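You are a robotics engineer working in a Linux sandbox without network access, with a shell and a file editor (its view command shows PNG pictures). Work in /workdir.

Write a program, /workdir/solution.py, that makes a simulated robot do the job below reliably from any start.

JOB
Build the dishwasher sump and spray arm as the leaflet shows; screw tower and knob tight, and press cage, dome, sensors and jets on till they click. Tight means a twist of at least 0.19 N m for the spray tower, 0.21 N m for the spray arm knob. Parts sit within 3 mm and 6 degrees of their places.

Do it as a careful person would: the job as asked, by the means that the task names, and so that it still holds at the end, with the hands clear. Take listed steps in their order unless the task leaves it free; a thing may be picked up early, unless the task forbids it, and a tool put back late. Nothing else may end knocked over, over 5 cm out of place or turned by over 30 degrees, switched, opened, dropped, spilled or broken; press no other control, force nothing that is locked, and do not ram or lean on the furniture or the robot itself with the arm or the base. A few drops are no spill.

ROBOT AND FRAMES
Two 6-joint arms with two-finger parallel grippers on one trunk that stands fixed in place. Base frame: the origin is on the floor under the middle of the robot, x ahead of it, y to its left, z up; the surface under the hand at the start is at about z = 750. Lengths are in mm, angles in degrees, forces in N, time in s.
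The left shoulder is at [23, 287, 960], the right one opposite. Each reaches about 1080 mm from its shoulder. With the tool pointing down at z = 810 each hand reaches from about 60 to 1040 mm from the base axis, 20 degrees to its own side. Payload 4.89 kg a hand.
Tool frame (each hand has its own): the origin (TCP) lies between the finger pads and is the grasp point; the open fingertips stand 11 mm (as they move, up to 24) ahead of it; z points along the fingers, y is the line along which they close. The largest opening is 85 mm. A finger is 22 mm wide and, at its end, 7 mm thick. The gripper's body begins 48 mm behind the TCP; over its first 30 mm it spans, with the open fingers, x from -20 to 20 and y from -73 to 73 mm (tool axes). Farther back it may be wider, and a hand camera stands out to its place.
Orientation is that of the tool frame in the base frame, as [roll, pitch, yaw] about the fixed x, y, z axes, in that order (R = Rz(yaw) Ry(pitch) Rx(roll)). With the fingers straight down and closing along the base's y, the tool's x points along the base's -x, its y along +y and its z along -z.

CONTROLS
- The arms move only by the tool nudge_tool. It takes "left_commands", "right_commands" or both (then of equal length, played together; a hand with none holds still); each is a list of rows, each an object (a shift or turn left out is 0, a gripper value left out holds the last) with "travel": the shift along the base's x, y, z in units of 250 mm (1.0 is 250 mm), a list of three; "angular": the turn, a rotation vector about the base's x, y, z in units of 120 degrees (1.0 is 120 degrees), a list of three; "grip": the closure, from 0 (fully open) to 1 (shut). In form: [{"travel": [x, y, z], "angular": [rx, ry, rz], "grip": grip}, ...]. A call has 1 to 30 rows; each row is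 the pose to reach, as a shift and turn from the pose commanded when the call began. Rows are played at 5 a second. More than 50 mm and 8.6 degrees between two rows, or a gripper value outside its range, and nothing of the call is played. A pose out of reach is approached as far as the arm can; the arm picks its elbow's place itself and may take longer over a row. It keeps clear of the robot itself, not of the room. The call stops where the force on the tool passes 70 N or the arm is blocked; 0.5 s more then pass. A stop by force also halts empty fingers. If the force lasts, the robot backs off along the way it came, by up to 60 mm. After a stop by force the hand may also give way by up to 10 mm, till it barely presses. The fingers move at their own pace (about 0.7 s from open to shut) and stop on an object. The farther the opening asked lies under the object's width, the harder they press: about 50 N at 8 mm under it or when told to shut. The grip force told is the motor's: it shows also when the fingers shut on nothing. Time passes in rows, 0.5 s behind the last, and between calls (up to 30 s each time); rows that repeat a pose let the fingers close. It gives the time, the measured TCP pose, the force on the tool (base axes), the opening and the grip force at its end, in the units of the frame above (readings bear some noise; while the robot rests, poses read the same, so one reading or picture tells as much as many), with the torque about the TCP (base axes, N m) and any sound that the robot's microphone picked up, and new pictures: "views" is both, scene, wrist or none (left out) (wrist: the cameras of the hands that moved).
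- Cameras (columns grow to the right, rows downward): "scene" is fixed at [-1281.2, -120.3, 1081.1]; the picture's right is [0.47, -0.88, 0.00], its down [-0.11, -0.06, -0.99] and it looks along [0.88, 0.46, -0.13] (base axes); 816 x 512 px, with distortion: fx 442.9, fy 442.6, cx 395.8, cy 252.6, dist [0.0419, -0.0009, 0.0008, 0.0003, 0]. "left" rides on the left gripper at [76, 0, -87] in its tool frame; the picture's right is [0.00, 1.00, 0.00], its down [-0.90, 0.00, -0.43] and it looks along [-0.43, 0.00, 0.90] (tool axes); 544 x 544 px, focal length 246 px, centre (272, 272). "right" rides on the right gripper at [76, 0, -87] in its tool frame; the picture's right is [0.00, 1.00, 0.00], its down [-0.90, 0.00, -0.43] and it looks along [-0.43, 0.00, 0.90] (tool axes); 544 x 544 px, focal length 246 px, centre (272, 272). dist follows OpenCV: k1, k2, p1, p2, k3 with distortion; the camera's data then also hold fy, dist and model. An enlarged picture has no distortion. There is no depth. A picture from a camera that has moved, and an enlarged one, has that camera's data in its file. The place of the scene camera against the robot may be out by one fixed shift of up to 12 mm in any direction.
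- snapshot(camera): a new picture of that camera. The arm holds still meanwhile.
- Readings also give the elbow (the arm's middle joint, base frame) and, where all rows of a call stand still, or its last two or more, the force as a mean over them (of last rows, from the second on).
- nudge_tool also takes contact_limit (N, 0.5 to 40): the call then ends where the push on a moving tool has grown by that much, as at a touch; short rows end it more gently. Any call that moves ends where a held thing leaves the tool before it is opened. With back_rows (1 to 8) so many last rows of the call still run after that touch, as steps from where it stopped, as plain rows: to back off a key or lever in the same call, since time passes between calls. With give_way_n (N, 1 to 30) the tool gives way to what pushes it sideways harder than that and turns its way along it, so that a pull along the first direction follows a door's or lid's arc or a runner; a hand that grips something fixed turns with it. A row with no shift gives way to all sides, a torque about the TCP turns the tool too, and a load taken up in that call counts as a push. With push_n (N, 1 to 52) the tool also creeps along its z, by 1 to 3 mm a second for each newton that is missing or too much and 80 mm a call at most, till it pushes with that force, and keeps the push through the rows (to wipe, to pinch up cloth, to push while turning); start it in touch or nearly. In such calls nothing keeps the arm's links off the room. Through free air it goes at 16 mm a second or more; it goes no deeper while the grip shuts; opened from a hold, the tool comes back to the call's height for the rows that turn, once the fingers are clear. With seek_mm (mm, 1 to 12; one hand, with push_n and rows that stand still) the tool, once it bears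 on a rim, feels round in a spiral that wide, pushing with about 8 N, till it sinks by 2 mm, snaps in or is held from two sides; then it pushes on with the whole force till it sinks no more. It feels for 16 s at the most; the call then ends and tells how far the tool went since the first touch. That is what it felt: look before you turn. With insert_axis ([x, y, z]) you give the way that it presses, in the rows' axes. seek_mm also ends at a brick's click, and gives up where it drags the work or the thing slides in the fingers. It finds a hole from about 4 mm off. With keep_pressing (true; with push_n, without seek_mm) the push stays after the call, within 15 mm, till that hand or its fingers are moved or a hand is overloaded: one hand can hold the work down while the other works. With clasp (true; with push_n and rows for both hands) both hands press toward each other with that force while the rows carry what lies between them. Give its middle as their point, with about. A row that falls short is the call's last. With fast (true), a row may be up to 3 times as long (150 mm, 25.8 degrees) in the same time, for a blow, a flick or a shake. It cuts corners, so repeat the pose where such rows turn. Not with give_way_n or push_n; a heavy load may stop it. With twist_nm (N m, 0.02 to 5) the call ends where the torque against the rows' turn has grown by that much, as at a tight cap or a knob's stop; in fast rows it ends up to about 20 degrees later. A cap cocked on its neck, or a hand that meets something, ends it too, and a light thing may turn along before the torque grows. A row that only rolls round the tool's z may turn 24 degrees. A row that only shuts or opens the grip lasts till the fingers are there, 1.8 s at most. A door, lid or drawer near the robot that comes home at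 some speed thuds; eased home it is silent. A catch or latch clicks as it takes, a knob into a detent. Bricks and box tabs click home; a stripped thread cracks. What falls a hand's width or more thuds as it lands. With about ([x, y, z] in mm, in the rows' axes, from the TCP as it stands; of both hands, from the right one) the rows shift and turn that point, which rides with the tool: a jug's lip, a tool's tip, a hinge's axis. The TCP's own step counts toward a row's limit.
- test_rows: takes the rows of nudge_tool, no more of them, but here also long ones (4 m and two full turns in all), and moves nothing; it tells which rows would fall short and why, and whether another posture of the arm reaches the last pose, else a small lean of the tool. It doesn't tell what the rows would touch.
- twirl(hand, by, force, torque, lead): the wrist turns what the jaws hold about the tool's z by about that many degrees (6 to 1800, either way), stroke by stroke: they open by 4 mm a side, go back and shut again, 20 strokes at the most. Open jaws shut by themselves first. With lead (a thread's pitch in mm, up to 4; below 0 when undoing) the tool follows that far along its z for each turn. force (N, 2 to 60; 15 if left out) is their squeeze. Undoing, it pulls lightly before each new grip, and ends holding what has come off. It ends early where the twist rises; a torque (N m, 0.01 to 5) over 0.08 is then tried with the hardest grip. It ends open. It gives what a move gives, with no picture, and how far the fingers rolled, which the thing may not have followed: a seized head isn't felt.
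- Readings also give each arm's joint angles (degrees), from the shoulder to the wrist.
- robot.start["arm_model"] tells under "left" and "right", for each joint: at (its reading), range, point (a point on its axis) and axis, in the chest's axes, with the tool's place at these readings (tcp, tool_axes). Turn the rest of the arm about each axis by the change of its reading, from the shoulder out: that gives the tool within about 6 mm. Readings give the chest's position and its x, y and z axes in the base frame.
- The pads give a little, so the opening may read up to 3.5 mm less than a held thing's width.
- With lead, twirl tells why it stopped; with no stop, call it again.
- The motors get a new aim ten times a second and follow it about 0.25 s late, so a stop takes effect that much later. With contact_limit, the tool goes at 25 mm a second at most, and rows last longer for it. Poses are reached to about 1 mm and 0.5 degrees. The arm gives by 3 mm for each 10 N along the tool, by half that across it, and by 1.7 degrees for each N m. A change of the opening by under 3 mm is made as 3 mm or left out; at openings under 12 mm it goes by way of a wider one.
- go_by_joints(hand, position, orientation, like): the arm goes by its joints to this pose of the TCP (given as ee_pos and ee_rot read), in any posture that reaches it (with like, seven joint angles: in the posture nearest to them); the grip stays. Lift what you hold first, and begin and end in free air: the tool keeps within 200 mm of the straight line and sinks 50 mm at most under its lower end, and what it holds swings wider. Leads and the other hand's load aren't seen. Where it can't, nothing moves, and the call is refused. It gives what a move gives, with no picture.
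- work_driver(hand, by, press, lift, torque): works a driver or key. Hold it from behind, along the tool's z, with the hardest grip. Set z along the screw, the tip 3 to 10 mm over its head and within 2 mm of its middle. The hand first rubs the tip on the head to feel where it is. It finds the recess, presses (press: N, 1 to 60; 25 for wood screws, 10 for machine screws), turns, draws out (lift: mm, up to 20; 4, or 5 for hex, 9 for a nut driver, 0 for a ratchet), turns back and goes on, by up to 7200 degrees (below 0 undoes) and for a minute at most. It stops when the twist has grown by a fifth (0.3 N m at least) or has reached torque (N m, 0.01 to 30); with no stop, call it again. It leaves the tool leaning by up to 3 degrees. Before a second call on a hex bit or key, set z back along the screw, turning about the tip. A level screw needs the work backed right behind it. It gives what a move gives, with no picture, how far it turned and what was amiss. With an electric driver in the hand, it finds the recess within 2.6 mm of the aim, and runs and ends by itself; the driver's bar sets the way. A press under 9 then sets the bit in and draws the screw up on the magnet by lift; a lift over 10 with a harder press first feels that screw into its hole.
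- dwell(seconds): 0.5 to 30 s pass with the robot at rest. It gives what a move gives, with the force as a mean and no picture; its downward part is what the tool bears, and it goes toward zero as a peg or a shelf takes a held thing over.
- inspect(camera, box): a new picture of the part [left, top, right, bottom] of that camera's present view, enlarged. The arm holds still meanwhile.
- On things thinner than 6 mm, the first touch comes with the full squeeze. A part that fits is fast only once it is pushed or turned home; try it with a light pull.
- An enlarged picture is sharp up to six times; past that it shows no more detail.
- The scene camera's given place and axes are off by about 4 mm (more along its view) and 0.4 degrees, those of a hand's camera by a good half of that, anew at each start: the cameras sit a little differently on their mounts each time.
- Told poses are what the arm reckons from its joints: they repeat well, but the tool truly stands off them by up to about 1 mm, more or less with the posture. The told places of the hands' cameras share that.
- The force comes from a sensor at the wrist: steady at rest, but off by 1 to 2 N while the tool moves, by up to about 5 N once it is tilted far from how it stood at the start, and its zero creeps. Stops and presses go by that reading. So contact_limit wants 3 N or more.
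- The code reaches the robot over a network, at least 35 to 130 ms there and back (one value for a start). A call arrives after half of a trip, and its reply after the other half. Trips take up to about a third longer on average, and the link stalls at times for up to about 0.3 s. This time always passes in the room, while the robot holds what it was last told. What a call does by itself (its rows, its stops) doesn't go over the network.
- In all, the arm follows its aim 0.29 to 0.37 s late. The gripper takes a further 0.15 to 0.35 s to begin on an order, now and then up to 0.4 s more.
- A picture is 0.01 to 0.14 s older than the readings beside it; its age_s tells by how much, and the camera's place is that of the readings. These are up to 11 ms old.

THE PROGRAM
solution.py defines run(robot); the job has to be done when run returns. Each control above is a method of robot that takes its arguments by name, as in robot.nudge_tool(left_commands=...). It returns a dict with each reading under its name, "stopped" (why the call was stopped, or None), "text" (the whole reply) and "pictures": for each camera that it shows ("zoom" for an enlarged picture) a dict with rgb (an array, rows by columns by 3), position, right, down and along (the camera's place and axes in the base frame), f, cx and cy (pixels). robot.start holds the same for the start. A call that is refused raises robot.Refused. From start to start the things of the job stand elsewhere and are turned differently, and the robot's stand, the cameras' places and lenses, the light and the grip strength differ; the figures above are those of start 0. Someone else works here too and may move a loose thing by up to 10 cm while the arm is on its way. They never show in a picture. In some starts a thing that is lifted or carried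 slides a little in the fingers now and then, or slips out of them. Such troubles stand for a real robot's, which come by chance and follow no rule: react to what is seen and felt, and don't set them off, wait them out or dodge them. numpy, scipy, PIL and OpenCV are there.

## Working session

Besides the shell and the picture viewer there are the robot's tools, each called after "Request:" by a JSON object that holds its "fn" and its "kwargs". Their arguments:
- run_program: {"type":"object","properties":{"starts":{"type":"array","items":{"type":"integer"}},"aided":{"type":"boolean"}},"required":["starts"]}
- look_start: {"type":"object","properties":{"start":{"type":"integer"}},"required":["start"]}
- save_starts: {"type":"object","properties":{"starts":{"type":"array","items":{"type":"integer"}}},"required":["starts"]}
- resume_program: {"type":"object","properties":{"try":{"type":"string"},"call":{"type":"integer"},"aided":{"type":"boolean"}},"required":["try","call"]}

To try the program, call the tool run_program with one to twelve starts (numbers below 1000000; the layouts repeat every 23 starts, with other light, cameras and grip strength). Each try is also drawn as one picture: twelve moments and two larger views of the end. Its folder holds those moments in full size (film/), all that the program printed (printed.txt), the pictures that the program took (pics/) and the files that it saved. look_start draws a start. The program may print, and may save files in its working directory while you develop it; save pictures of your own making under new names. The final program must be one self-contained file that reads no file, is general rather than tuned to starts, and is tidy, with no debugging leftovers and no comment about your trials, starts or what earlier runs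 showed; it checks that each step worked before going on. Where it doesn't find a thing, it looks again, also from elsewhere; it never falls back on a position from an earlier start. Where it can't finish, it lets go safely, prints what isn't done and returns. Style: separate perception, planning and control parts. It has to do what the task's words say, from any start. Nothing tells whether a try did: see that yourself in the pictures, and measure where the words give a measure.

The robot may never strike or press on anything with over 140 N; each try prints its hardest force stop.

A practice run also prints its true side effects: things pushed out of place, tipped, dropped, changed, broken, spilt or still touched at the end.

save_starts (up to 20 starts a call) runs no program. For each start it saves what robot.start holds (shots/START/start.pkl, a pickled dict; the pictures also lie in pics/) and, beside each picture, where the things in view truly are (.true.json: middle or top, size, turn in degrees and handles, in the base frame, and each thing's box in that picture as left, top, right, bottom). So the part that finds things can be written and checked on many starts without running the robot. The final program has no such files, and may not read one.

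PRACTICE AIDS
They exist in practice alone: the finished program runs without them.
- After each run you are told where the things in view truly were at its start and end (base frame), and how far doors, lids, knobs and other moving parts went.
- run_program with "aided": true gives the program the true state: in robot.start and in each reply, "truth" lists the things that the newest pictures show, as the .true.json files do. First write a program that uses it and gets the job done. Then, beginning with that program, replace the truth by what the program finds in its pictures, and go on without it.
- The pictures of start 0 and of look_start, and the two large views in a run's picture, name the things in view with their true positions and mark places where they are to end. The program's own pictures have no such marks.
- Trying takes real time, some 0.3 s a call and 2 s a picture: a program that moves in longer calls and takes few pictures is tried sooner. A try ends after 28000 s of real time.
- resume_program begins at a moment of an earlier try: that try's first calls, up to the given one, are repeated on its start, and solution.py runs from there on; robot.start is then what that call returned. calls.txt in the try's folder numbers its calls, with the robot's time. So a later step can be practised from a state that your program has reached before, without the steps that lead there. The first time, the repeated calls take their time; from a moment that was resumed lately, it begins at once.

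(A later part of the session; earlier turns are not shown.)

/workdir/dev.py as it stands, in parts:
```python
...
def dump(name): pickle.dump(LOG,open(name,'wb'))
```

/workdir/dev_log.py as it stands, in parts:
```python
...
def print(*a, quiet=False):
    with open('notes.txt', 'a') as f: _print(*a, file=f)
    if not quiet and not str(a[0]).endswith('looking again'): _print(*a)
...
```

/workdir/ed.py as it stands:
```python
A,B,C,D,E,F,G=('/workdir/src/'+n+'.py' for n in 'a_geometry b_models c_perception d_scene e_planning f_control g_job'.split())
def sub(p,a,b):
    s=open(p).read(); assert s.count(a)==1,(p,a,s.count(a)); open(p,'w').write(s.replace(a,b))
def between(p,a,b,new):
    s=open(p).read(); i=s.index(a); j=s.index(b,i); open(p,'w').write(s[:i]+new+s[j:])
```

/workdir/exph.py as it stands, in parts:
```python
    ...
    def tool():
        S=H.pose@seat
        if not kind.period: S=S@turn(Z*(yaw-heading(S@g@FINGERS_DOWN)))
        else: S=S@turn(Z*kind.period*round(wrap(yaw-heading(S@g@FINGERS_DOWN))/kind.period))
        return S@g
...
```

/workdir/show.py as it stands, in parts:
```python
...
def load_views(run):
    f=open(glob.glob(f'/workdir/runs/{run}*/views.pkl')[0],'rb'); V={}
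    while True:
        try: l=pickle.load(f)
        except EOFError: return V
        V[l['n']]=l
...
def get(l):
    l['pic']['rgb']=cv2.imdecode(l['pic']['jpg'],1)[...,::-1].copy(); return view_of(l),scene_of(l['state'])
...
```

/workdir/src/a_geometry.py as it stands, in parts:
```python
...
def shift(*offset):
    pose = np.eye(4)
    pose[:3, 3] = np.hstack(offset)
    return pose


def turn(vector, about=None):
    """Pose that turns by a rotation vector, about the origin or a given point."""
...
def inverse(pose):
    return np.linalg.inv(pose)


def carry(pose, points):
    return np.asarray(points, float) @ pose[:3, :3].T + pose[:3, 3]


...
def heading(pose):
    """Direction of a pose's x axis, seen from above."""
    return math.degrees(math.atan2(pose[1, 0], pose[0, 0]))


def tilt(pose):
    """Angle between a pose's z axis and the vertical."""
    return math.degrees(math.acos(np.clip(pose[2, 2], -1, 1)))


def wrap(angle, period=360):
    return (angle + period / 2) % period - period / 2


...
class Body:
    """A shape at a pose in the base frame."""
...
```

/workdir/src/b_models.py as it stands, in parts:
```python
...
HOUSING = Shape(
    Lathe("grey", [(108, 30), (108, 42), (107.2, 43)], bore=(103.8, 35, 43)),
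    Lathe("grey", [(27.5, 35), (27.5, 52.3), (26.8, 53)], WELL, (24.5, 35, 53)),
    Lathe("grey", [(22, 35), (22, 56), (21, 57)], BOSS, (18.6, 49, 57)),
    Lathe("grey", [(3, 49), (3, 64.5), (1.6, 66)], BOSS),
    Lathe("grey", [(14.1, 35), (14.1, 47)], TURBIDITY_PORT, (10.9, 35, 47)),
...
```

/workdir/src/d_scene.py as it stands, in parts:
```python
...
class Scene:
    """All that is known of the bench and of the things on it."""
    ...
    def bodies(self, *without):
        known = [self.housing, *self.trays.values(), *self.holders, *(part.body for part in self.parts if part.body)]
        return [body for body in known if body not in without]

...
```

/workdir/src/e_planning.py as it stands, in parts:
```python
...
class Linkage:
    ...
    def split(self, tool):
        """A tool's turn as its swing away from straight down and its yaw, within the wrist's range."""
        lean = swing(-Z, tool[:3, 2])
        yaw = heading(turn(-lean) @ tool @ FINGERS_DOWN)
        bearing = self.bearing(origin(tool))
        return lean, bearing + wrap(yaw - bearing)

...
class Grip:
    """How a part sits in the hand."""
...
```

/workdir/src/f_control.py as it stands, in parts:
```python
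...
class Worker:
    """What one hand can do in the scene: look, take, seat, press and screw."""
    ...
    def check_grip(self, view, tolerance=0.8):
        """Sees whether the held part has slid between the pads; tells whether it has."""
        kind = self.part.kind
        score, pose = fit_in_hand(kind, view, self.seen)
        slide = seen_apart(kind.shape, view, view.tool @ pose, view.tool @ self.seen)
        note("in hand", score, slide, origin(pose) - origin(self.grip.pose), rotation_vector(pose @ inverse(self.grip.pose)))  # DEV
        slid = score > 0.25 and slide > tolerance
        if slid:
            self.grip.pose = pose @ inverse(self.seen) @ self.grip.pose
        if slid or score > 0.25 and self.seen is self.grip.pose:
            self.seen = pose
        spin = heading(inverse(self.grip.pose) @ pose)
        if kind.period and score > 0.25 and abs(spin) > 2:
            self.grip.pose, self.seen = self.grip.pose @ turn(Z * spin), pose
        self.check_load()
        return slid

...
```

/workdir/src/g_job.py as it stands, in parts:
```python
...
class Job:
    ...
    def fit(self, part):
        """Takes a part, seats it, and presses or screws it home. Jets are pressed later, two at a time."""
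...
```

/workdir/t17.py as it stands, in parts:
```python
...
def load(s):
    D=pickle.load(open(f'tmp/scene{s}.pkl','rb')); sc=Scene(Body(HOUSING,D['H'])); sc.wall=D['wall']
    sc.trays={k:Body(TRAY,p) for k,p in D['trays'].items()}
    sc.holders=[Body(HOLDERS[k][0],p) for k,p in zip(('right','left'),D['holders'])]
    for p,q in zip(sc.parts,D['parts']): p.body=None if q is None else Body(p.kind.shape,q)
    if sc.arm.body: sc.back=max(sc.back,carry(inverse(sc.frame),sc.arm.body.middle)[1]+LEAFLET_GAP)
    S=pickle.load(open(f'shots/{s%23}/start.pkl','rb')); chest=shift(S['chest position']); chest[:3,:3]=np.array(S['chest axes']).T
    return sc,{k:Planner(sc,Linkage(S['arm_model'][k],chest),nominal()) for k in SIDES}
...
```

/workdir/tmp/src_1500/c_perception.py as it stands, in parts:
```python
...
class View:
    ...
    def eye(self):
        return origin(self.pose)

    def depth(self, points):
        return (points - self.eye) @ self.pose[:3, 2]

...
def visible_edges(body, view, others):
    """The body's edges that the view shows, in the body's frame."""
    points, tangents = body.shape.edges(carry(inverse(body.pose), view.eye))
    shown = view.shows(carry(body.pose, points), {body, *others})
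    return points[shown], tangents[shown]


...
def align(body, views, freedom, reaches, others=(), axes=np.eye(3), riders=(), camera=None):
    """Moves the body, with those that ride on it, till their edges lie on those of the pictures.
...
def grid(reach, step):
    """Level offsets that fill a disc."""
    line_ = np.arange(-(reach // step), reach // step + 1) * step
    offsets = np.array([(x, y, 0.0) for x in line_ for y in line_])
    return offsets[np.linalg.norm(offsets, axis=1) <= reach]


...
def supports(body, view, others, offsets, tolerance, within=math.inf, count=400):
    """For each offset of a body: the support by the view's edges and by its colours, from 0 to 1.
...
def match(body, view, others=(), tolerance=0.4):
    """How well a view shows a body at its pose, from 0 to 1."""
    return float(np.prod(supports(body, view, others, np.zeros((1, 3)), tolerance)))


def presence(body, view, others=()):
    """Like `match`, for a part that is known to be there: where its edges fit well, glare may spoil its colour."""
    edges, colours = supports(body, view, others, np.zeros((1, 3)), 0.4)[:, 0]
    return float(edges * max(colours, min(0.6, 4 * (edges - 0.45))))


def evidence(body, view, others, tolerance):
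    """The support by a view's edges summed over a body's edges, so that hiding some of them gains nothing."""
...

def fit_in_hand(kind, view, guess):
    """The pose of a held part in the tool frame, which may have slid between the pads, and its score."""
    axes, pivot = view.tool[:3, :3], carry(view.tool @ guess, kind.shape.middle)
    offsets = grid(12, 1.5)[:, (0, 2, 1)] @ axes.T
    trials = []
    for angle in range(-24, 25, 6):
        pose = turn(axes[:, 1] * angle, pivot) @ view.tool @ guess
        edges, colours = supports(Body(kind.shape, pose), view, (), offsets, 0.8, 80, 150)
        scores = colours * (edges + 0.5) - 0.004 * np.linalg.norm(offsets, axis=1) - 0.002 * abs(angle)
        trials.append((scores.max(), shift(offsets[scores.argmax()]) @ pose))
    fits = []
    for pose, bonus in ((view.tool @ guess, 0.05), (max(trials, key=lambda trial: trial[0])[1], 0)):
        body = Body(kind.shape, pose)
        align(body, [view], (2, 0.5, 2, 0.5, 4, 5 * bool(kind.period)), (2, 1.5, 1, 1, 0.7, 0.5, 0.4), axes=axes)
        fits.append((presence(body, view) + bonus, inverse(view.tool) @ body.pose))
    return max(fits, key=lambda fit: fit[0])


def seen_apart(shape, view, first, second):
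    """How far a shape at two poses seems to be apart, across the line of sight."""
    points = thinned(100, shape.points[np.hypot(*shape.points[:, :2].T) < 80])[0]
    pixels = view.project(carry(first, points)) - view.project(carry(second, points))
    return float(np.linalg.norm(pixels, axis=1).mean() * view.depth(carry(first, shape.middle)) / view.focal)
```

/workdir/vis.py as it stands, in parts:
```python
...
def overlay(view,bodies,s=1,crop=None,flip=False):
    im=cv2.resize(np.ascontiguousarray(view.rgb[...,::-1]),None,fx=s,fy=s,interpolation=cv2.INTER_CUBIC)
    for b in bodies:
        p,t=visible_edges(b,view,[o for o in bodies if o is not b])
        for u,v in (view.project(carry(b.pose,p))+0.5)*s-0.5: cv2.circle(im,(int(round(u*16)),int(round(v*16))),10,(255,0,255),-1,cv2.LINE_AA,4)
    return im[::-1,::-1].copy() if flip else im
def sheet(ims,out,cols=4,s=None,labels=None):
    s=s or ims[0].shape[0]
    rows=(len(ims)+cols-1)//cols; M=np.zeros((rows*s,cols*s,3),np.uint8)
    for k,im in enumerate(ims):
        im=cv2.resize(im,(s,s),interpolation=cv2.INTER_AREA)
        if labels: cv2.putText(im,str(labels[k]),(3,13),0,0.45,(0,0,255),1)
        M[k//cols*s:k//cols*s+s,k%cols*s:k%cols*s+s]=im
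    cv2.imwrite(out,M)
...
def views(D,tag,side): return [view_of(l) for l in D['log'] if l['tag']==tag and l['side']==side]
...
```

```bash
cd /workdir; export OMP_NUM_THREADS=1 OPENBLAS_NUM_THREADS=1; cat > t54.py <<'E'
"""t54.py: collects held episodes (in-hand pictures with truth) -> tmp/episodes.pkl, prints true slides"""
from show import *
import re,os
NAMES=['overfill float','check ball','float dome','ball cage','heat sensor','turbidity sensor','sump screen','diverter disc','spray tower','fine filter','coarse filter','arm bearing ring','lower spray arm','spray arm knob','orange spray jet','orange spray jet','blue spray jet','blue spray jet']
eps=[]
for d in sorted(glob.glob('runs/03[4679]_start*')+glob.glob('runs/038_start*')):
    run=os.path.basename(d)
    if not os.path.exists(d+'/views.pkl'): continue
    V=load_views(run); ep=None
    for line in open(d+'/notes.txt'):
        m=re.match(r'\s+\[(\d+) p(\d+)\] (gripped|in hand)(.*)',line)
        if not m: continue
        n=int(m[2])
        if m[3]=='gripped': ep=dict(run=run,before=V.get(n),views=[],notes=[]); eps.append(ep)
        elif ep is not None and n in V: ep['views'].append(V[n]); ep['notes'].append(m[4])
out=[]
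for ep in eps:
    if not ep['views'] or ep['before'] is None: continue
    l=ep['views'][0]; i=l['state']['held'][l['side']][0]
    if i is None: continue
    pose=ep['before']['state']['parts'][i][1]
    if pose is None: continue
    ep['i']=i; ep['grip']=inverse(l['tool'])@pose; del ep['before']
    shape=Scene(Body(HOUSING,np.eye(4))).parts[i].kind.shape; ep['true']=[]
    for l in ep['views']:
        P=l['tool']@ep['grip']; c=carry(P,shape.middle)
        T=[t for t in l['truth'] or [] if t['name']==NAMES[i]]
        t=min(T,key=lambda t:np.linalg.norm(t['centre']-c),default=None)
        ep['true'].append(t)
    out.append(ep)
    t0=ep['true'][0]; l0=ep['views'][0]
    for l,t,nt in zip(ep['views'],ep['true'],ep['notes']):
        if t is None or t0 is None: continue
        P=l['tool']@ep['grip']; d=l['tool'][:3,:3].T@(t['centre']-carry(P,shape.middle)); dt=t['tilt']-tilt(P)
        dy=wrap(t['yaw']-t0['yaw']-heading(l['tool']@inverse(l0['tool'])),180) if tilt(P)<3 and tilt(l0['tool']@ep['grip'])<3 else 0
        if i!=1 and (np.linalg.norm(d)>2.5 or abs(dt)>3.5 or abs(dy)>3.5) and np.linalg.norm(d)<25: print(ep['run'][2:],l['n'],NAMES[i],d.round(1),'tilt',round(dt),'yaw',round(dy),'|',nt)
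pickle.dump(out,open('tmp/episodes.pkl','wb')); print(len(out),sum(len(e['views']) for e in out))
E
timeout 500 python3 t54.py | cut -c1-170 > tmp/t54.txt; wc -l tmp/t54.txt; tail -90 tmp/t54.txt
```

```text
295 tmp/t54.txt
8_start165 178 lower spray arm [0.5 0.2 4.8] tilt 165 yaw 0 |  0.51 0.71 [ 1.5 -0.3 -1.7] [ 0.1  1.1 -0.4]
8_start166 54 ball cage [ 0.7  0.5 -2. ] tilt -7 yaw 0 |  0.83 0.12 [ 0.2  0.  -0.1] [-0.   0.7 -0. ]
8_start166 56 ball cage [ 0.2  0.5 -1.2] tilt -6 yaw 0 |  0.86 0.12 [0.1 0.1 0.2] [-0.   0.9 -0. ]
8_start166 63 heat sensor [-0.2  3.7 -0.5] tilt 0 yaw 0 |  0.55 0.10 [0.2 0.1 0. ] [-0.  -0.1 -0.4]
8_start166 64 heat sensor [ 0.3  3.3 -0.3] tilt 1 yaw 0 |  0.59 0.16 [0.2 0.1 0.3] [-0.  -0.5 -0.5]
8_start166 79 heat sensor [ 2.5 -0.2  2. ] tilt 0 yaw 0 |  0.50 0.33 [-0.2  0.3  0.4] [-0.   1.1  0. ]
8_start166 80 heat sensor [ 1.6 -0.2  2.1] tilt 1 yaw 0 |  0.46 0.09 [-0.4  0.2  0.8] [-0.   1.6 -0.3]
8_start167 60 float dome [ 0.2 -0.7 -2.6] tilt 2 yaw 0 |  0.87 1.03 [-0.6 -0.2 -2.3] [ 0.2 -1.6 -0. ]
8_start167 81 heat sensor [ 3.4 -0.2 -0.5] tilt 0 yaw 0 |  0.60 0.06 [ 0.1  0.1 -0.2] [-0.   0.4  0.1]
8_start167 87 heat sensor [-2.9  0.8  1.6] tilt 0 yaw 0 |  0.26 0.12 [-0.2  0.1 -0.1] [ 0.1 -0.5 -0.3]
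8_start167 88 heat sensor [-2.6 -0.6  0.8] tilt 0 yaw 0 |  0.49 0.14 [0. 0. 0.] [0.1 0.5 0.2]
8_start167 92 heat sensor [-0.5  1.   2.6] tilt 0 yaw 0 |  0.46 0.22 [-0.5  0.1  0.3] [ 0.  -0.3 -0.3]
8_start167 94 heat sensor [-1.4 -0.   2.7] tilt 0 yaw 0 |  0.54 0.07 [-0.5  0.1  0.4] [-0.  -0.  -0.8]
8_start167 115 sump screen [-2.5  1.   1.3] tilt -1 yaw 0 |  0.65 1.11 [-1.1  0.2 -0.5] [-0.2  0.9  0.2]
8_start167 186 arm bearing ring [-1.4 -0.1  0.2] tilt 0 yaw 10 |  0.79 0.09 [ 0.2  0.  -0.5] [ 0.1  0.1 -0. ]
8_start167 244 blue spray jet [-0.   0.3  0.6] tilt 0 yaw -23 |  0.72 0.07 [ 1.4 -0.1 -1.9] [0.  0.4 0. ]
8_start168 78 heat sensor [ 3.7  0.2 -2.3] tilt 1 yaw 0 |  0.67 0.27 [-0.1  0.1  0. ] [ 0.  -0.8  0.4]
8_start168 79 heat sensor [ 3.  -0.2 -2.1] tilt 0 yaw 0 |  0.61 0.08 [ 0.1  0.2 -0.2] [ 0.  -0.6  0.6]
8_start168 85 heat sensor [ 2.7 -0.1  1.2] tilt 0 yaw 0 |  0.57 0.25 [-0.4  0.2  0.5] [-0.  -1.7  0.1]
8_start168 90 heat sensor [ 0.1 -0.1  3.2] tilt 0 yaw 0 |  0.50 0.18 [-0.4  0.1  0.4] [ 0.1 -0.3  0.3]
8_start168 92 heat sensor [-0.1 -0.5  2.7] tilt 0 yaw 0 |  0.46 0.05 [-0.2  0.2  0.2] [ 0.1 -0.   0. ]
8_start169 58 heat sensor [-0.4 -2.4  0.8] tilt 1 yaw 0 |  0.55 0.16 [-0.   0.1 -0.2] [ 0.2 -0.1 -0.3]
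8_start169 59 heat sensor [-0.6 -2.6  1.1] tilt 0 yaw 0 |  0.65 0.23 [-0.9  0.1  0.8] [ 0.6 -0.1  0.1]
8_start169 65 heat sensor [-2.5 -0.   2. ] tilt 0 yaw 0 |  0.41 0.39 [-0.1 -0.4  0.7] [-0.1  0.1  0.7]
8_start169 66 heat sensor [-1.   0.4  4.1] tilt 2 yaw 0 |  0.54 1.98 [ 1.6 -0.3  3.2] [-0.1  3.8  0.3]
8_start169 67 heat sensor [-1.   0.1  4. ] tilt -4 yaw 0 |  0.55 0.02 [-0.  -0.4  0.7] [-0.1  0.2  0.6]
8_start169 71 heat sensor [0.  0.7 2.9] tilt 0 yaw 0 |  0.49 0.18 [-0.2 -0.1  0.2] [-0.1 -0.5 -0.2]
8_start169 73 heat sensor [0.2 0.4 2.8] tilt 0 yaw 0 |  0.44 0.05 [-0.1 -0.1  0.1] [-0.1 -0.3 -0.5]
8_start170 64 heat sensor [-0.3  1.   2.7] tilt 0 yaw 0 |  0.52 0.24 [ 0.7  0.  -0.3] [0.1 1.  0.9]
8_start170 118 coarse filter [-0.6  0.1  6.9] tilt -1 yaw 0 |  0.60 4.07 [-0.   0.2  7.3] [-0.1 -0.4 -0. ]
8_start170 119 coarse filter [ 0.8 -0.7  6.8] tilt 1 yaw 0 |  0.64 0.08 [ 0.1  0.1 -0.5] [ 0.  -0.  -0.2]
8_start170 173 spray arm knob [ 0.1 -0.3  3.7] tilt 1 yaw -1 |  0.76 2.24 [0.4 0.1 3.7] [ 0.1  0.5 -0. ]
8_start170 174 spray arm knob [ 0.1 -0.4  3.8] tilt -1 yaw -1 |  0.76 0.05 [-0.5  0.1  0.8] [ 0.1 -0.3 -0. ]
8_start171 74 heat sensor [ 2.2  0.6 -2.3] tilt 1 yaw 0 |  0.53 0.89 [-0.4 -0.1  0.8] [ 0.   3.1 -1.2]
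8_start171 75 heat sensor [ 1.3  0.5 -2.1] tilt 1 yaw 0 |  0.41 2.59 [-2.8  0.1  6.1] [  0.3 -11.    0.6]
8_start171 89 heat sensor [1.8 0.7 2.1] tilt -1 yaw 0 |  0.54 0.20 [-0.8 -0.2  0.8] [ 0.  -0.9 -0.5]
8_start171 90 heat sensor [0.9 0.6 2.2] tilt 0 yaw 0 |  0.48 0.09 [-1.4 -0.2  1.7] [ 0.  -0.7 -0.8]
8_start171 94 heat sensor [ 0.1 -0.3  3.2] tilt 0 yaw 0 |  0.53 0.15 [-0.7 -0.1  1. ] [0.  0.1 0.3]
8_start171 96 heat sensor [-0.1 -0.3  2.9] tilt 0 yaw 0 |  0.58 0.08 [-0.6 -0.1  1.2] [ 0.1  0.5 -0. ]
9_start172 49 heat sensor [-0.1  2.9  0. ] tilt 0 yaw 0 |  0.55 0.28 [-0.6 -0.   0.5] [ 0.   0.1 -0. ]
9_start172 63 heat sensor [-2.3  0.1  1.2] tilt 0 yaw 0 |  0.22 0.19 [-0.   0.   0.3] [ 0.  -0.2  0.2]
9_start172 64 heat sensor [-2.2  0.6  1.6] tilt 1 yaw 0 |  0.57 0.27 [ 0.5  0.1 -0.1] [-0.   0.3 -0.2]
9_start172 68 heat sensor [-1.3  0.1  3.7] tilt 0 yaw 0 |  0.46 0.13 [-0.9  0.1  1.2] [-0.1 -0.3 -0.5]
9_start172 70 heat sensor [-0.8  0.7  3.4] tilt 0 yaw 0 |  0.46 0.06 [-0.8  0.1  1.2] [-0.2 -0.  -0.1]
9_start173 57 heat sensor [0.3 0.6 3. ] tilt 0 yaw 0 |  0.51 0.14 [-0.6 -0.1  0.9] [-0.1  0.   0. ]
9_start173 59 heat sensor [0.4 1.1 2.9] tilt 0 yaw 1 |  0.56 0.02 [-0.6 -0.1  0.9] [-0.1 -0.  -0.1]
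9_start174 52 heat sensor [ 1.6 -0.5  2.4] tilt -1 yaw 0 |  0.61 0.28 [-0.7  0.1  0.4] [ 0.  -1.  -0.1]
9_start174 53 heat sensor [ 1.5 -0.2  2.4] tilt -1 yaw 0 |  0.49 0.12 [-1.   0.1  1. ] [ 0.1 -0.5 -0.1]
9_start174 57 heat sensor [-0.9  0.9  2.9] tilt 0 yaw 0 |  0.48 0.18 [-0.4  0.1  0.5] [ 0.  -0.2 -1.2]
9_start174 59 heat sensor [-0.1  0.2  4.1] tilt 0 yaw 0 |  0.57 0.78 [-0.3  0.1  1.7] [-0.   0.1 -0.4]
9_start174 106 coarse filter [-0.3  0.4  4.1] tilt 0 yaw 0 |  0.64 1.83 [0.1 0.  2.7] [ 0.1 -0.4 -0.1]
9_start174 127 spray arm knob [ 0.3 -0.   0.2] tilt 0 yaw -7 |  0.81 0.25 [-0.6  0.1  0.3] [ 0.1 -0.  -0. ]
9_start175 47 heat sensor [-2.7  0.1  1.4] tilt -1 yaw 0 |  0.27 0.23 [0.2 0.  0.5] [0.1 1.5 0.2]
9_start175 48 heat sensor [-2.2 -0.9  1.2] tilt 1 yaw 0 |  0.38 0.10 [0.4 0.2 0.5] [ 0.1  1.9 -0.3]
9_start175 54 heat sensor [-0.4 -0.4  3.5] tilt 0 yaw 0 |  0.45 0.09 [-0.7  0.1  0.9] [-0.1 -0.1 -0.1]
9_start175 56 heat sensor [-0.7 -0.5  3.6] tilt 0 yaw 1 |  0.56 0.07 [-0.7  0.1  1. ] [-0.2 -0.1 -0.7]
9_start176 52 heat sensor [-1.3  0.4  2.3] tilt 0 yaw 0 |  0.48 0.14 [-0.4  0.1  0.5] [-0.1 -0.3 -0.4]
9_start176 68 sump screen [-1.  -0.4  5. ] tilt 0 yaw 0 |  0.59 2.80 [0.  0.  4.3] [0.1 0.1 0.1]
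9_start176 69 sump screen [-0.8 -0.4  5.2] tilt 0 yaw 0 |  0.66 0.12 [-0.   0.1 -0.9] [-0.2  0.9 -0.1]
9_start177 58 heat sensor [-0.5 -0.2  2.6] tilt 0 yaw 0 |  0.59 0.38 [-0.8  0.4  0.9] [ 0.  -0.3  0.3]
9_start177 60 heat sensor [-0.2 -0.6  2.9] tilt 0 yaw 0 |  0.54 0.07 [-0.8  0.4  1.1] [0.  0.  0.7]
9_start178 45 heat sensor [ 0.   2.7 -0. ] tilt 0 yaw 0 |  0.64 0.20 [ 0.3 -0.2 -0.3] [ 0.   0.3 -0.2]
9_start178 52 heat sensor [ 2.6 -1.3  1. ] tilt 0 yaw 0 |  0.55 0.12 [-0.3  0.1  0.5] [ 0.  -1.4  0.2]
9_start178 53 heat sensor [ 3.6 -1.3  1. ] tilt 0 yaw 0 |  0.45 0.06 [-0.4  0.1  0.7] [ 0.  -1.3  0.4]
9_start178 57 heat sensor [0.8 0.2 3.1] tilt 0 yaw 0 |  0.56 0.09 [-0.2  0.   0.4] [-0.  -0.2 -0. ]
9_start178 59 heat sensor [0.1 0.2 3.4] tilt 0 yaw 0 |  0.64 0.07 [-0.2  0.1  0.4] [-0.  -0.2 -0.6]
9_start178 117 lower spray arm [ 0.6 -0.3  4.5] tilt 0 yaw 5 |  0.28 7.74 [ 4.6 -0.4  1.2] [ 0.1 18.2  0.1]
9_start178 118 lower spray arm [ 0.6 -0.8  4.1] tilt 0 yaw 0 |  0.30 0.33 [ 0.7  0.2 -1.2] [0.1 0.1 0.2]
9_start179 45 heat sensor [-1.7  2.1 -0.8] tilt 0 yaw 0 |  0.56 0.09 [-0.4  0.   0.4] [-0.  -0.7 -0.1]
9_start179 52 heat sensor [-2.5 -0.2  0.8] tilt 0 yaw 0 |  0.43 0.22 [-0.3  0.   0.2] [-0.  -0.1  0.5]
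9_start179 53 heat sensor [-3.  -0.4  1.2] tilt 1 yaw 0 |  0.50 0.03 [-0.4  0.   0.1] [-0.  -0.3  0.6]
9_start179 57 heat sensor [-0.3 -1.1  2.8] tilt 0 yaw 0 |  0.52 0.26 [-0.6  0.2  0.7] [ 0.1 -0.6 -0.6]
9_start179 59 heat sensor [-0.2 -1.   2.5] tilt 0 yaw 1 |  0.58 0.07 [-0.7  0.2  1. ] [ 0.2 -0.4 -0.5]
9_start180 46 heat sensor [-3.3  0.1  1.9] tilt 1 yaw 0 |  0.41 0.27 [-0.4 -0.1  0.5] [ 0.   0.2 -0.5]
9_start180 47 heat sensor [-2.9  0.5  2. ] tilt -1 yaw 0 |  0.51 0.05 [-0.5 -0.2  0.6] [ 0.   0.2 -0.3]
9_start181 46 heat sensor [-1.7 -0.4 -2. ] tilt -1 yaw 0 |  0.52 0.09 [-0.1  0.   0.1] [0.1 0.6 0.8]
9_start181 57 heat sensor [-0.2  0.1  2.9] tilt 0 yaw 0 |  0.47 0.21 [-0.1  0.2  0.1] [ 0.2 -0.1  0.1]
9_start181 59 heat sensor [-0.7  0.2  2.8] tilt 0 yaw 0 |  0.44 0.04 [-0.1  0.1 -0.1] [ 0.2 -0.1 -0.1]
9_start182 45 heat sensor [-1.4  2.8 -0.5] tilt 0 yaw 0 |  0.56 0.20 [-0.2 -0.2  0.3] [0.1 1.  0.7]
9_start182 46 heat sensor [-1.9  2.7  0.2] tilt 1 yaw 0 |  0.57 0.12 [-0.8 -0.2  0.9] [0.1 0.3 0.5]
9_start182 57 heat sensor [-0.9 -0.1  2.6] tilt 0 yaw 0 |  0.47 0.11 [-0.6 -0.   0.6] [-0.  -0.3  0.2]
9_start182 128 spray arm knob [ 0.9  0.3 -1.6] tilt -8 yaw 0 |  0.80 0.27 [ 0.7 -0.  -0.5] [ 0.  -0.2 -0. ]
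9_start182 130 spray arm knob [ 1.2  0.2 -2.1] tilt -6 yaw 0 |  0.80 0.08 [ 0.9 -0.  -0.8] [ 0.   0.4 -0. ]
9_start183 48 heat sensor [-0.1  0.1  2.5] tilt 0 yaw 4 |  0.57 0.42 [-0.1 -0.1  0.1] [-0.1  0.1 -4.1]
9_start183 49 heat sensor [-0.2  0.3  2.5] tilt 0 yaw 3 |  0.57 0.08 [-0.1 -0.   0.2] [-0.1  0.1 -0.7]
9_start183 121 lower spray arm [-0.  -0.9  2.4] tilt 0 yaw 2 |  0.41 2.89 [ 3.5 -0.  -0.6] [ 0.   0.2 -0.8]
9_start183 122 lower spray arm [-0.3 -0.7  3.2] tilt 0 yaw 2 |  0.59 1.86 [-3.3  0.   3.1] [-0.1  0.1 -0.7]
9_start183 123 lower spray arm [-0.2 -0.3  3.2] tilt 0 yaw 1 |  0.64 0.02 [ 0.1 -0.  -0.5] [-0.1  0.1  0.1]
9_start183 130 spray arm knob [ 0.3 -0.  -0.3] tilt 0 yaw 6 |  0.81 0.20 [-0.1 -0.1 -0. ] [-0.  -0.2 -0. ]
1126 2255
```

```bash
cd /workdir; export OMP_NUM_THREADS=1 OPENBLAS_NUM_THREADS=1; cat > t55.py <<'E'
from show import *
import re
eps=pickle.load(open('tmp/episodes.pkl','rb')); P0=Scene(Body(HOUSING,np.eye(4))).parts
for ep in eps:
    if ep['i']==1: continue
    for l,t,nt in zip(ep['views'],ep['true'],ep['notes']):
        x=[float(v) for v in re.findall(r'-?\d+\.?\d*',nt)]
        if t is None: continue
        if abs(x[6])>4.5 and x[0]>.25:
            g=l['state']['held'][l['side']][1]['pose']
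            print(ep['run'][2:],l['n'],P0[ep['i']].kind.name,'true tilt',t['tilt'],'planned',round(tilt(l['tool']@ep['grip'])),'fit',round(tilt(l['tool']@g)),'|',nt)
E
timeout 300 python3 t55.py | cut -c1-150
```

```text
4_start113 165 blue jet true tilt 0 planned 0 fit 25 |  0.42 2.39 [-3.3  0.1  4.1] [-0.  25.1 -0. ]
6_start126 47 heat sensor true tilt 90 planned 90 fit 90 |  0.57 1.33 [-4.9 -0.1  7.8] [ -0.1 -12.   -0.1]
6_start128 46 heat sensor true tilt 90 planned 91 fit 91 |  0.64 0.59 [-1.3 -0.   1.6] [0.2 6.1 0.9]
7_start143 20 float true tilt 11 planned 0 fit 0 |  0.53 1.26 [-1.5  0.2  2. ] [0.1 7.  0. ]
7_start143 22 float true tilt 10 planned 1 fit 0 |  0.66 0.12 [-0.8  0.2  1.3] [0.2 7.7 0. ]
7_start143 24 float true tilt 8 planned 0 fit 0 |  0.68 0.26 [-0.9  0.2  1. ] [0.1 5.4 0. ]
7_start146 67 cage true tilt 22 planned 22 fit 22 |  0.33 1.27 [ 1. -0. -2.] [-0.1 -7.  -0. ]
7_start146 190 coarse filter true tilt 77 planned 82 fit 82 |  0.52 1.28 [0.5 0.2 2.1] [-0.1  5.4 -0.3]
7_start146 191 coarse filter true tilt 14 planned 19 fit 19 |  0.58 0.14 [0.7 0.3 2.1] [-0.2  5.4 -0.5]
8_start162 55 cage true tilt 172 planned 174 fit 170 |  0.57 1.65 [-3.4 -0.1  3. ] [-0.1  9.9 -0. ]
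8_start164 52 dome true tilt 1 planned 2 fit 0 |  0.86 0.41 [-2.2 -0.6 -0.9] [ 0.1 -4.6 -0. ]
8_start165 173 spray arm true tilt 173 planned 3 fit 5 |  0.48 1.88 [ 0.7 -0.1 -0.7] [ 0.   5.  -0.3]
8_start169 112 screen true tilt 0 planned 0 fit 18 |  0.43 4.39 [ 0.9 -0.3  1.2] [ -0.  -18.1  -0.6]
8_start169 114 screen true tilt 17 planned 18 fit 17 |  0.61 4.01 [-0.9  0.  -3.4] [-0.3 16.6  0.4]
8_start171 75 heat sensor true tilt 90 planned 89 fit 76 |  0.41 2.59 [-2.8  0.1  6.1] [  0.3 -11.    0.6]
9_start172 56 heat sensor true tilt 90 planned 90 fit 64 |  0.41 4.78 [10.  -0.1  4.7] [-0.1 25.6  0.5]
9_start178 117 spray arm true tilt 0 planned 0 fit 18 |  0.28 7.74 [ 4.6 -0.4  1.2] [ 0.1 18.2  0.1]
9_start182 161 blue jet true tilt 0 planned 0 fit 26 |  0.39 2.44 [-4.9 -0.   7. ] [-0.  25.5 -0. ]
9_start182 163 blue jet true tilt 26 planned 26 fit 7 |  0.35 4.01 [-1.8 -0.   9.7] [ 0.  -6.7 -0. ]
9_start182 164 blue jet true tilt 19 planned 19 fit 16 |  0.45 2.17 [ 2.7  0.1 -0.3] [-0.  16.3 -0. ]
```

```bash
cd /workdir; export OMP_NUM_THREADS=1 OPENBLAS_NUM_THREADS=1; cp -r src tmp/src_1830; python3 - <<'E'
from ed import *
between(C,'def fit_in_hand(','def seen_apart(','''def fit_in_hand(kind, view, guess, others):
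    """The pose of a held part in the tool frame, which may have slid or spun between the pads, and its score."""
    axes, guess = view.tool[:3, :3], view.tool @ guess
    offsets = grid(10, 1.25)[:, (0, 2, 1)] @ axes.T
    trials = []
    for angle in np.arange(-12, 13, 1.5 if kind.shape.wide else 4) if kind.period else (0,):
        pose = guess @ turn(Z * angle)
        edges, colours = supports(Body(kind.shape, pose), view, others, offsets, 0.8, 80, 150)
        scores = colours * (edges + 0.5) - 0.008 * np.linalg.norm(offsets, axis=1) - 0.002 * abs(angle)
        trials.append((scores.max(), shift(offsets[scores.argmax()]) @ pose))
    fits = []
    for pose, bonus in ((guess, 0.07), (max(trials, key=lambda trial: trial[0])[1], 0)):
        body = Body(kind.shape, pose)
        align(body, [view], (2, 0.5, 2, 0.5, 2, 5 * bool(kind.period)), (2, 1.5, 1, 1, 0.7, 0.5, 0.4), others, axes)
        fits.append((presence(body, view, others) + bonus, inverse(view.tool) @ body.pose))
    return max(fits, key=lambda fit: fit[0])


''')
sub(F,"score, pose = fit_in_hand(kind, view, self.seen)","score, pose = fit_in_hand(kind, view, self.seen, self.scene.bodies(self.part.body))")
E
cat > t56.py <<'E'
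"""t56.py part-of-2 [filters]: replays check_grip on logged episodes"""
from show import *
from f_control import *
import f_control,time
f_control.note=lambda *a:LOG.append(a)
eps=pickle.load(open('tmp/episodes.pkl','rb')); k=int(sys.argv[1]); t0=time.time(); cnt=0
class H: pass
for ep in (eps[k::2] if k<2 else eps):
    if sys.argv[2:] and not any(f in ep['run'] for f in sys.argv[2:]): continue
    w=Worker.__new__(Worker); w.hand=H(); w.grip=Grip(ep['grip'],0,0,True); w.seen=w.grip.pose; w.check_load=lambda:None
    for j,(l,t,nt) in enumerate(zip(ep['views'],ep['true'],ep['notes'])):
        v,sc=get(l); del l['pic']['rgb']; w.scene=sc; w.part=sc.parts[ep['i']]; LOG=[]; cnt+=1
        if w.part.body is None: w.part.body=Body(w.part.kind.shape,np.eye(4))
        slid=w.check_grip(v,1.5 if j==0 else 0.8)
        if t is None: continue
        sh=w.part.kind.shape; old=l['state']['held'][l['side']][1]['pose']
        def err(g):
            P=l['tool']@g; c=carry(P,sh.middle-Z*2.7*(ep['i']==4)-Z*0*(ep['i']==12)); 
            return np.linalg.norm((t['centre']-c)[:2]),(t['centre']-c)[2],0 if ep['i']==1 else t['tilt']-tilt(P)
        a,b=err(w.grip.pose),err(old)
        bad=lambda e:e[0]>2.2 or abs(e[1])>3 or abs(e[2])>4
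        if (bad(a) or bad(b) or slid or LOG[0][1]<0.3) and a[0]<30: print(ep['run'][2:],l['n'],w.part.kind.name,'BAD' if bad(a) else '','slid' if slid else '','new %.1f %.1f %.0f'%a,'old %.1f %.1f %.0f'%b,'| %.2f %.2f'%LOG[0][1:3],LOG[0][3].round(1),LOG[0][4].round(1),flush=True)
print(cnt,(time.time()-t0)/cnt)
E
(timeout 560 python3 t56.py 0 > tmp/a.txt 2>&1 &  timeout 560 python3 t56.py 1 > tmp/b.txt 2>&1; wait); sort tmp/a.txt tmp/b.txt | cut -c1-150
```

```text
1118 0.202499241010021
1137 0.2097814718462861
4_start102 57 heat sensor  slid new 1.2 -0.4 2 old 2.7 -1.8 5 | 0.46 1.15 [-0.8  0.2  3. ] [-0.  -3.3 -0.9]
4_start103 38 cage  slid new 0.4 -0.1 -0 old 0.4 -0.1 -0 | 0.78 1.81 [ 0.5 -0.1  2.4] [0.2 0.2 0. ]
4_start103 52 heat sensor BAD  new 2.3 1.0 1 old 2.1 1.0 0 | 0.29 0.39 [ 0.6 -0.2 -0.7] [-0.1 -0.1 -0.6]
4_start113 165 blue jet   new 2.0 0.6 0 old 10.1 3.3 -25 | 0.51 0.07 [ 0.  -0.  -0.2] [ 0. -0. -0.]
4_start113 167 blue jet   new 1.0 -0.3 -0 old 9.4 -1.4 25 | 0.43 0.29 [ 0.3 -0.1 -1.2] [ 0.  -1.3  0. ]
6_start124 63 screen  slid new 0.5 -0.7 -1 old 0.5 -0.7 -0 | 0.68 2.40 [-0.   0.3  3.7] [ 0.   0.3 -0.3]
6_start126 88 screen  slid new 0.7 -1.1 -0 old 0.6 -1.0 -0 | 0.64 2.55 [-0.  -0.3  4. ] [-0.1  0.2 -0.1]
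6_start130 52 heat sensor  slid new 1.2 -1.5 -0 old 1.0 -1.6 -0 | 0.52 1.40 [-0.8  0.2  3.2] [-0.  -0.2  3.2]
6_start131 47 heat sensor BAD  new 2.2 1.1 -1 old 2.2 1.1 -1 | 0.45 0.13 [ 0.4  0.  -0.3] [0.  0.8 0.2]
6_start137 47 heat sensor  slid new 1.2 1.4 -1 old 1.0 -0.5 -0 | 0.47 1.41 [-1.   0.4  1.3] [  0.    0.4 -12.3]
7_start138 55 heat sensor BAD  new 2.6 -0.7 1 old 2.7 -0.7 0 | 0.37 0.43 [-1.6  0.4  2. ] [ 0.  -0.7 -1.1]
7_start139 52 dome  slid new 0.6 -0.4 -0 old 0.6 -0.4 -1 | 0.86 1.50 [ 0.6  0.2 -1.6] [ 0.   0.7 -0. ]
7_start139 55 dome  slid new 0.6 -0.8 -0 old 0.6 -0.8 -0 | 0.85 2.18 [ 0.3  0.1 -2.6] [ 0.1 -0.2 -0. ]
7_start141 174 knob BAD  new 0.3 0.1 180 old 0.7 0.1 180 | 0.77 0.54 [-0.3  0.5  0.3] [ 0.  -0.7 -0. ]
7_start141 176 knob BAD  new 2.0 0.1 179 old 1.3 0.1 179 | 0.70 0.22 [-0.6  0.5  0.5] [-0.  -2.5  0. ]
7_start143 20 float BAD slid new 7.4 9.1 8 old 1.1 2.9 11 | 0.56 1.84 [-6.   0.1  6.1] [ 0.   2.8 -0. ]
7_start143 22 float BAD  new 8.1 9.5 8 old 1.6 3.3 10 | 0.59 0.23 [ 0.4 -0.1 -0.1] [-0.   1.8 -0. ]
7_start143 24 float BAD  new 7.5 9.1 5 old 1.0 2.9 8 | 0.57 0.15 [ 0.6 -0.1 -0.6] [-0.1 -0.   0. ]
7_start144 20 float BAD slid new 5.7 6.3 -0 old 0.7 0.1 -0 | 0.57 8.72 [-6.5  0.4 -5.7] [ 0.  -0.1 -0. ]
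7_start144 22 float  slid new 0.7 0.4 -0 old 0.9 0.2 -0 | 0.68 1.20 [ 6.   0.3 -6. ] [ 0.  -0.2 -0. ]
7_start145 127 bearing ring BAD  new 0.2 -0.3 180 old 0.6 -0.3 180 | 0.68 0.26 [ 0.3 -0.3 -0.4] [ 0.1 -0.  -0. ]
7_start145 129 bearing ring BAD  new 0.3 0.1 180 old 0.3 0.1 180 | 0.80 0.03 [ 0.2 -0.3 -0.3] [ 0.1  0.1 -0. ]
7_start146 190 coarse filter BAD  new 0.6 1.1 -5 old 0.4 1.1 -5 | 0.45 0.85 [0.4 1.  1.4] [ 0.   1.8 -1.3]
7_start146 191 coarse filter BAD  new 1.2 -0.2 -5 old 1.2 -0.2 -5 | 0.53 0.44 [0.5 1.  1.7] [ 0.1  3.1 -0.7]
7_start146 22 ball   new 0.6 -0.8 0 old 0.7 -0.8 0 | 0.07 0.07 [-0.3  0.1  0.5] [ 0.  0. -0.]
7_start146 59 cage BAD  new 0.3 0.3 -38 old 0.5 0.3 -38 | 0.82 0.44 [-0.4  0.1 -0.1] [-0.   0.4  0. ]
7_start158 85 screen  slid new 0.7 -0.4 1 old 0.8 0.5 1 | 0.70 0.98 [-0.1  0.5 -1.9] [-0.2  0.2 -0.5]
8_start160 236 knob BAD  new 0.3 1.4 -8 old 0.5 1.4 -0 | 0.72 0.18 [ 0.1 -0.2 -0.1] [0.  0.4 0. ]
8_start160 238 knob BAD  new 0.4 1.5 -9 old 0.2 1.5 -0 | 0.66 0.14 [ 0.1 -0.3 -0.1] [0.  0.7 0. ]
8_start162 31 ball   new 0.3 0.1 0 old 2.2 3.2 0 | 0.69 0.13 [-0.  -0.1  0.1] [ 0. -0.  0.]
8_start162 33 ball   new 0.3 0.1 0 old 1.3 3.7 0 | 0.92 0.06 [-0.2 -0.1  0.3] [ 0. -0.  0.]
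8_start162 34 ball   new 0.8 0.9 0 old 0.4 4.4 0 | 0.87 0.06 [-0.2 -0.2  0.2] [ 0. -0.  0.]
8_start162 67 cage BAD  new 0.3 0.2 -4 old 0.3 0.2 -4 | 0.60 0.49 [ 0.3 -0.1  0.8] [0.1 3.2 0. ]
8_start162 68 cage BAD  new 0.2 0.0 -4 old 0.2 0.0 -4 | 0.99 0.10 [ 0.7 -0.2  0.6] [0.1 3.6 0. ]
8_start163 116 fine filter BAD  new 3.2 3.3 -8 old 2.2 3.3 -1 | 0.51 0.54 [ 0.7  0.3 -0.6] [ 0.2 -0.5 -0. ]
8_start163 118 fine filter BAD  new 3.4 3.6 -8 old 1.7 3.6 1 | 0.45 0.16 [ 1.2  0.4 -1.1] [ 0.3 -0.3 -0. ]
8_start163 204 spray arm BAD  new 0.8 -6.9 149 old 0.9 -6.9 149 | 0.53 0.83 [ 1.6  0.5 -1.6] [-0.   0.3  0.2]
8_start163 206 spray arm BAD  new 2.0 -7.8 177 old 2.0 -7.8 178 | 0.47 0.49 [ 1.2  0.4 -0.8] [0.  0.9 0.3]
8_start163 208 spray arm BAD  new 1.3 -7.5 178 old 1.3 -7.5 178 | 0.48 0.49 [ 1.4  0.5 -0.7] [0.  1.  0.3]
8_start163 210 spray arm BAD  new 1.2 -6.9 178 old 1.2 -6.9 178 | 0.48 0.55 [ 1.2  0.5 -0.7] [0.  1.1 0.3]
8_start165 167 spray arm BAD  new 1.1 -7.1 172 old 6.3 -12.5 172 | 0.50 0.40 [ 0.6  0.1 -0.8] [-0.1 -0.2 -0. ]
8_start165 169 spray arm BAD  new 1.3 -6.4 173 old 5.0 -9.3 172 | 0.46 0.61 [ 1.6  0.2 -1.5] [-0.1  1.2 -0.1]
8_start165 171 spray arm BAD slid new 1.9 -7.1 174 old 4.6 -8.3 173 | 0.48 0.82 [ 1.9  0.2 -1.9] [-0.   2.2 -0.2]
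8_start165 173 spray arm BAD slid new 2.3 -6.2 172 old 4.2 -8.2 168 | 0.43 0.93 [ 1.4  0.4 -0.6] [0.  1.2 0.2]
8_start165 174 spray arm BAD  new 2.4 -6.5 171 old 4.7 -8.3 175 | 0.45 0.59 [ 0.5  0.2 -0.8] [ 0.1  1.  -0.4]
8_start165 176 spray arm BAD  new 2.4 -5.8 171 old 5.3 -8.6 172 | 0.40 0.46 [ 1.4  0.  -1.6] [0.1 1.1 0.2]
8_start165 178 spray arm BAD  new 1.9 -5.4 169 old 5.0 -8.1 176 | 0.36 0.62 [ 0.4  0.4 -0.7] [0.  0.9 0.2]
8_start166 54 cage BAD  new 0.9 1.9 -7 old 0.7 2.0 -0 | 0.67 0.44 [-0.1  0.4  0.3] [ 0.1  0.7 -0. ]
8_start166 56 cage BAD  new 0.5 1.2 -6 old 0.3 1.2 1 | 0.71 0.29 [0.5 0.6 0.1] [ 0.1  1.3 -0. ]
8_start167 115 screen BAD  new 2.9 -0.8 -1 old 2.9 -0.7 -1 | 0.66 1.11 [-1.2  0.1 -0.5] [-0.1  0.8 -0.1]
8_start167 117 screen BAD  new 2.4 -0.2 1 old 2.4 -0.2 1 | 0.67 0.14 [-1.1  0.2 -0.5] [-0.1  0.4 -0.2]
8_start167 60 dome  slid new 1.0 1.2 2 old 2.1 1.6 2 | 0.89 1.06 [-0.6 -0.5 -2.3] [ 0.4 -1.7 -0. ]
8_start167 87 heat sensor   new 1.0 0.1 0 old 1.3 0.1 0 | 0.23 0.21 [-0.1 -0.1 -0.1] [ 0.1 -0.3 -0.6]
8_start169 112 screen   new 0.5 0.6 0 old 2.8 2.1 -18 | 0.59 1.18 [ 0.  -0.2 -2.1] [ 0.  -0.1  0.1]
8_start169 26 ball   new 1.8 -0.6 0 old 1.8 -0.6 0 | 0.07 0.42 [ 0.2 -0.2  0.3] [-0.  0.  0.]
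8_start169 66 heat sensor  slid new 1.0 -0.3 -0 old 1.0 -0.4 -0 | 0.54 1.96 [ 1.4 -0.3  3.2] [-0.1  3.5  0.3]
8_start170 118 coarse filter  slid new 1.0 2.1 -2 old 0.7 1.1 -0 | 0.54 4.97 [ 0.3 -0.4  8.5] [-0. -1.  0.]
8_start170 119 coarse filter  slid new 1.4 1.4 0 old 0.9 1.2 1 | 0.59 1.07 [ 0.3 -0.1 -1.2] [-0.2  1.6 -0.3]
8_start170 173 knob  slid new 0.4 -0.4 0 old 0.4 -0.4 0 | 0.77 2.23 [ 0.4 -0.1  3.6] [-0.   0.5 -0. ]
8_start171 75 heat sensor   new 0.6 0.6 1 old 4.7 0.1 14 | 0.41 0.18 [-4.1  0.2  5.8] [-0.3  2.6 -0.3]
8_start171 76 heat sensor   new 0.6 -0.1 1 old 4.7 0.6 14 | 0.45 0.20 [-3.8  0.2  5.6] [-0.3  2.3 -0.4]
9_start172 56 heat sensor   new 1.5 0.4 0 old 3.7 4.3 26 | 0.39 0.46 [ 0.5 -0.1 -0. ] [-0.1  0.6 -1. ]
9_start172 57 heat sensor   new 0.7 0.6 0 old 5.3 -2.2 26 | 0.67 0.10 [ 0.8 -0.3 -0.5] [-0.1  0.5 -0.4]
9_start174 106 coarse filter  slid new 0.9 -1.6 -0 old 0.8 -1.6 -1 | 0.67 1.83 [0.2 0.6 2.6] [ 0.  -0.2 -0.1]
9_start175 47 heat sensor   new 0.4 0.1 -1 old 0.6 0.1 -1 | 0.28 0.26 [0.  0.  0.4] [ 0.1  1.1 -0.9]
9_start176 68 screen  slid new 1.1 0.2 -0 old 1.2 0.2 -0 | 0.59 2.77 [-0.   0.1  4.3] [0.1 0.1 0.1]
9_start178 117 spray arm  slid new 0.7 -0.3 -0 old 1.0 -2.3 -18 | 0.61 4.97 [ 0.1 -0.5  3.8] [ 0.  -0.1 -5.8]
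9_start178 118 spray arm   new 1.0 -0.0 -0 old 1.3 -1.6 18 | 0.64 0.09 [ 0.1 -0.5 -0.3] [0.1 0.  0. ]
9_start182 128 knob BAD  new 0.9 1.6 -8 old 0.9 1.6 -1 | 0.64 0.30 [ 0.4 -0.1 -0.1] [ 0.   0.1 -0. ]
9_start182 130 knob BAD  new 1.3 2.1 -6 old 1.2 2.1 1 | 0.63 0.07 [ 0.8 -0.2 -0.7] [ 0.1  0.3 -0. ]
9_start182 161 blue jet   new 1.0 0.4 0 old 11.8 4.8 -26 | 0.52 0.31 [ 0.1 -0.3  0.1] [ 0.   0.2 -0. ]
9_start182 163 blue jet   new 0.4 -0.9 0 old 20.0 2.3 19 | 0.60 0.31 [ 0.7 -0.5 -0.5] [ 0.  -0.1  0. ]
9_start182 164 blue jet   new 0.4 -1.0 0 old 19.4 6.8 3 | 0.71 0.24 [ 1.1 -0.5 -1.2] [ 0.   0.4 -0. ]
9_start182 165 blue jet   new 0.9 -0.7 0 old 20.9 1.1 35 | 0.59 0.27 [ 0.9 -0.5 -0.8] [ 0.  -0.1  0. ]
9_start183 121 spray arm  slid new 1.0 0.9 0 old 3.4 -2.6 1 | 0.57 2.18 [ 0.1 -0.6  2.9] [-0.   0.  -1.7]
```

```bash
cd /workdir; export OMP_NUM_THREADS=1 OPENBLAS_NUM_THREADS=1; cat > t57.py <<'E'
from show import *
eps=pickle.load(open('tmp/episodes.pkl','rb')); ims=[]
for a in sys.argv[1:]:
    r,n=a.split(':')
    for ep in eps:
        for l in ep['views']:
            if r in ep['run'] and l['n']==int(n):
                v,sc=get(l); p=sc.parts[ep['i']]; others=sc.bodies(p.body)
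                s,g=fit_in_hand(p.kind,v,ep['grip'],others)
                for q in (ep['grip'],g):
                    b=Body(p.kind.shape,v.tool@q); print(a,presence(b,v,others),presence(b,v),evidence(b,v,others,.4),len(visible_edges(b,v,others)[0]),len(visible_edges(b,v,())[0]))
                    ims.append(overlay(v,[b]+[o for o in others if v.depth(o.middle)>20],1,flip=True))
sheet(ims,'tmp/o.png',4,380,list(range(len(ims))))
E
timeout 200 python3 t57.py 143:20 144:20 146:22 169:26
```

```text
143:20 0.2831574547599185 0.31348673311770403 15.917386665599897 109 117
143:20 0.5566928276529058 0.5006907764627074 52.57778563758554 112 125
144:20 0.0465016701677942 0.06061735139039494 -12.22612322902809 85 127
144:20 0.566975454328561 0.5071374020073699 37.94096548617879 89 126
146:22 0.0 0.44181553836881504 0 19 30
146:22 0.0 0.4466650325981827 0 19 30
169:26 0.0 0.3679741776289472 0 18 29
169:26 0.0 0.38218467988462873 0 17 28
```

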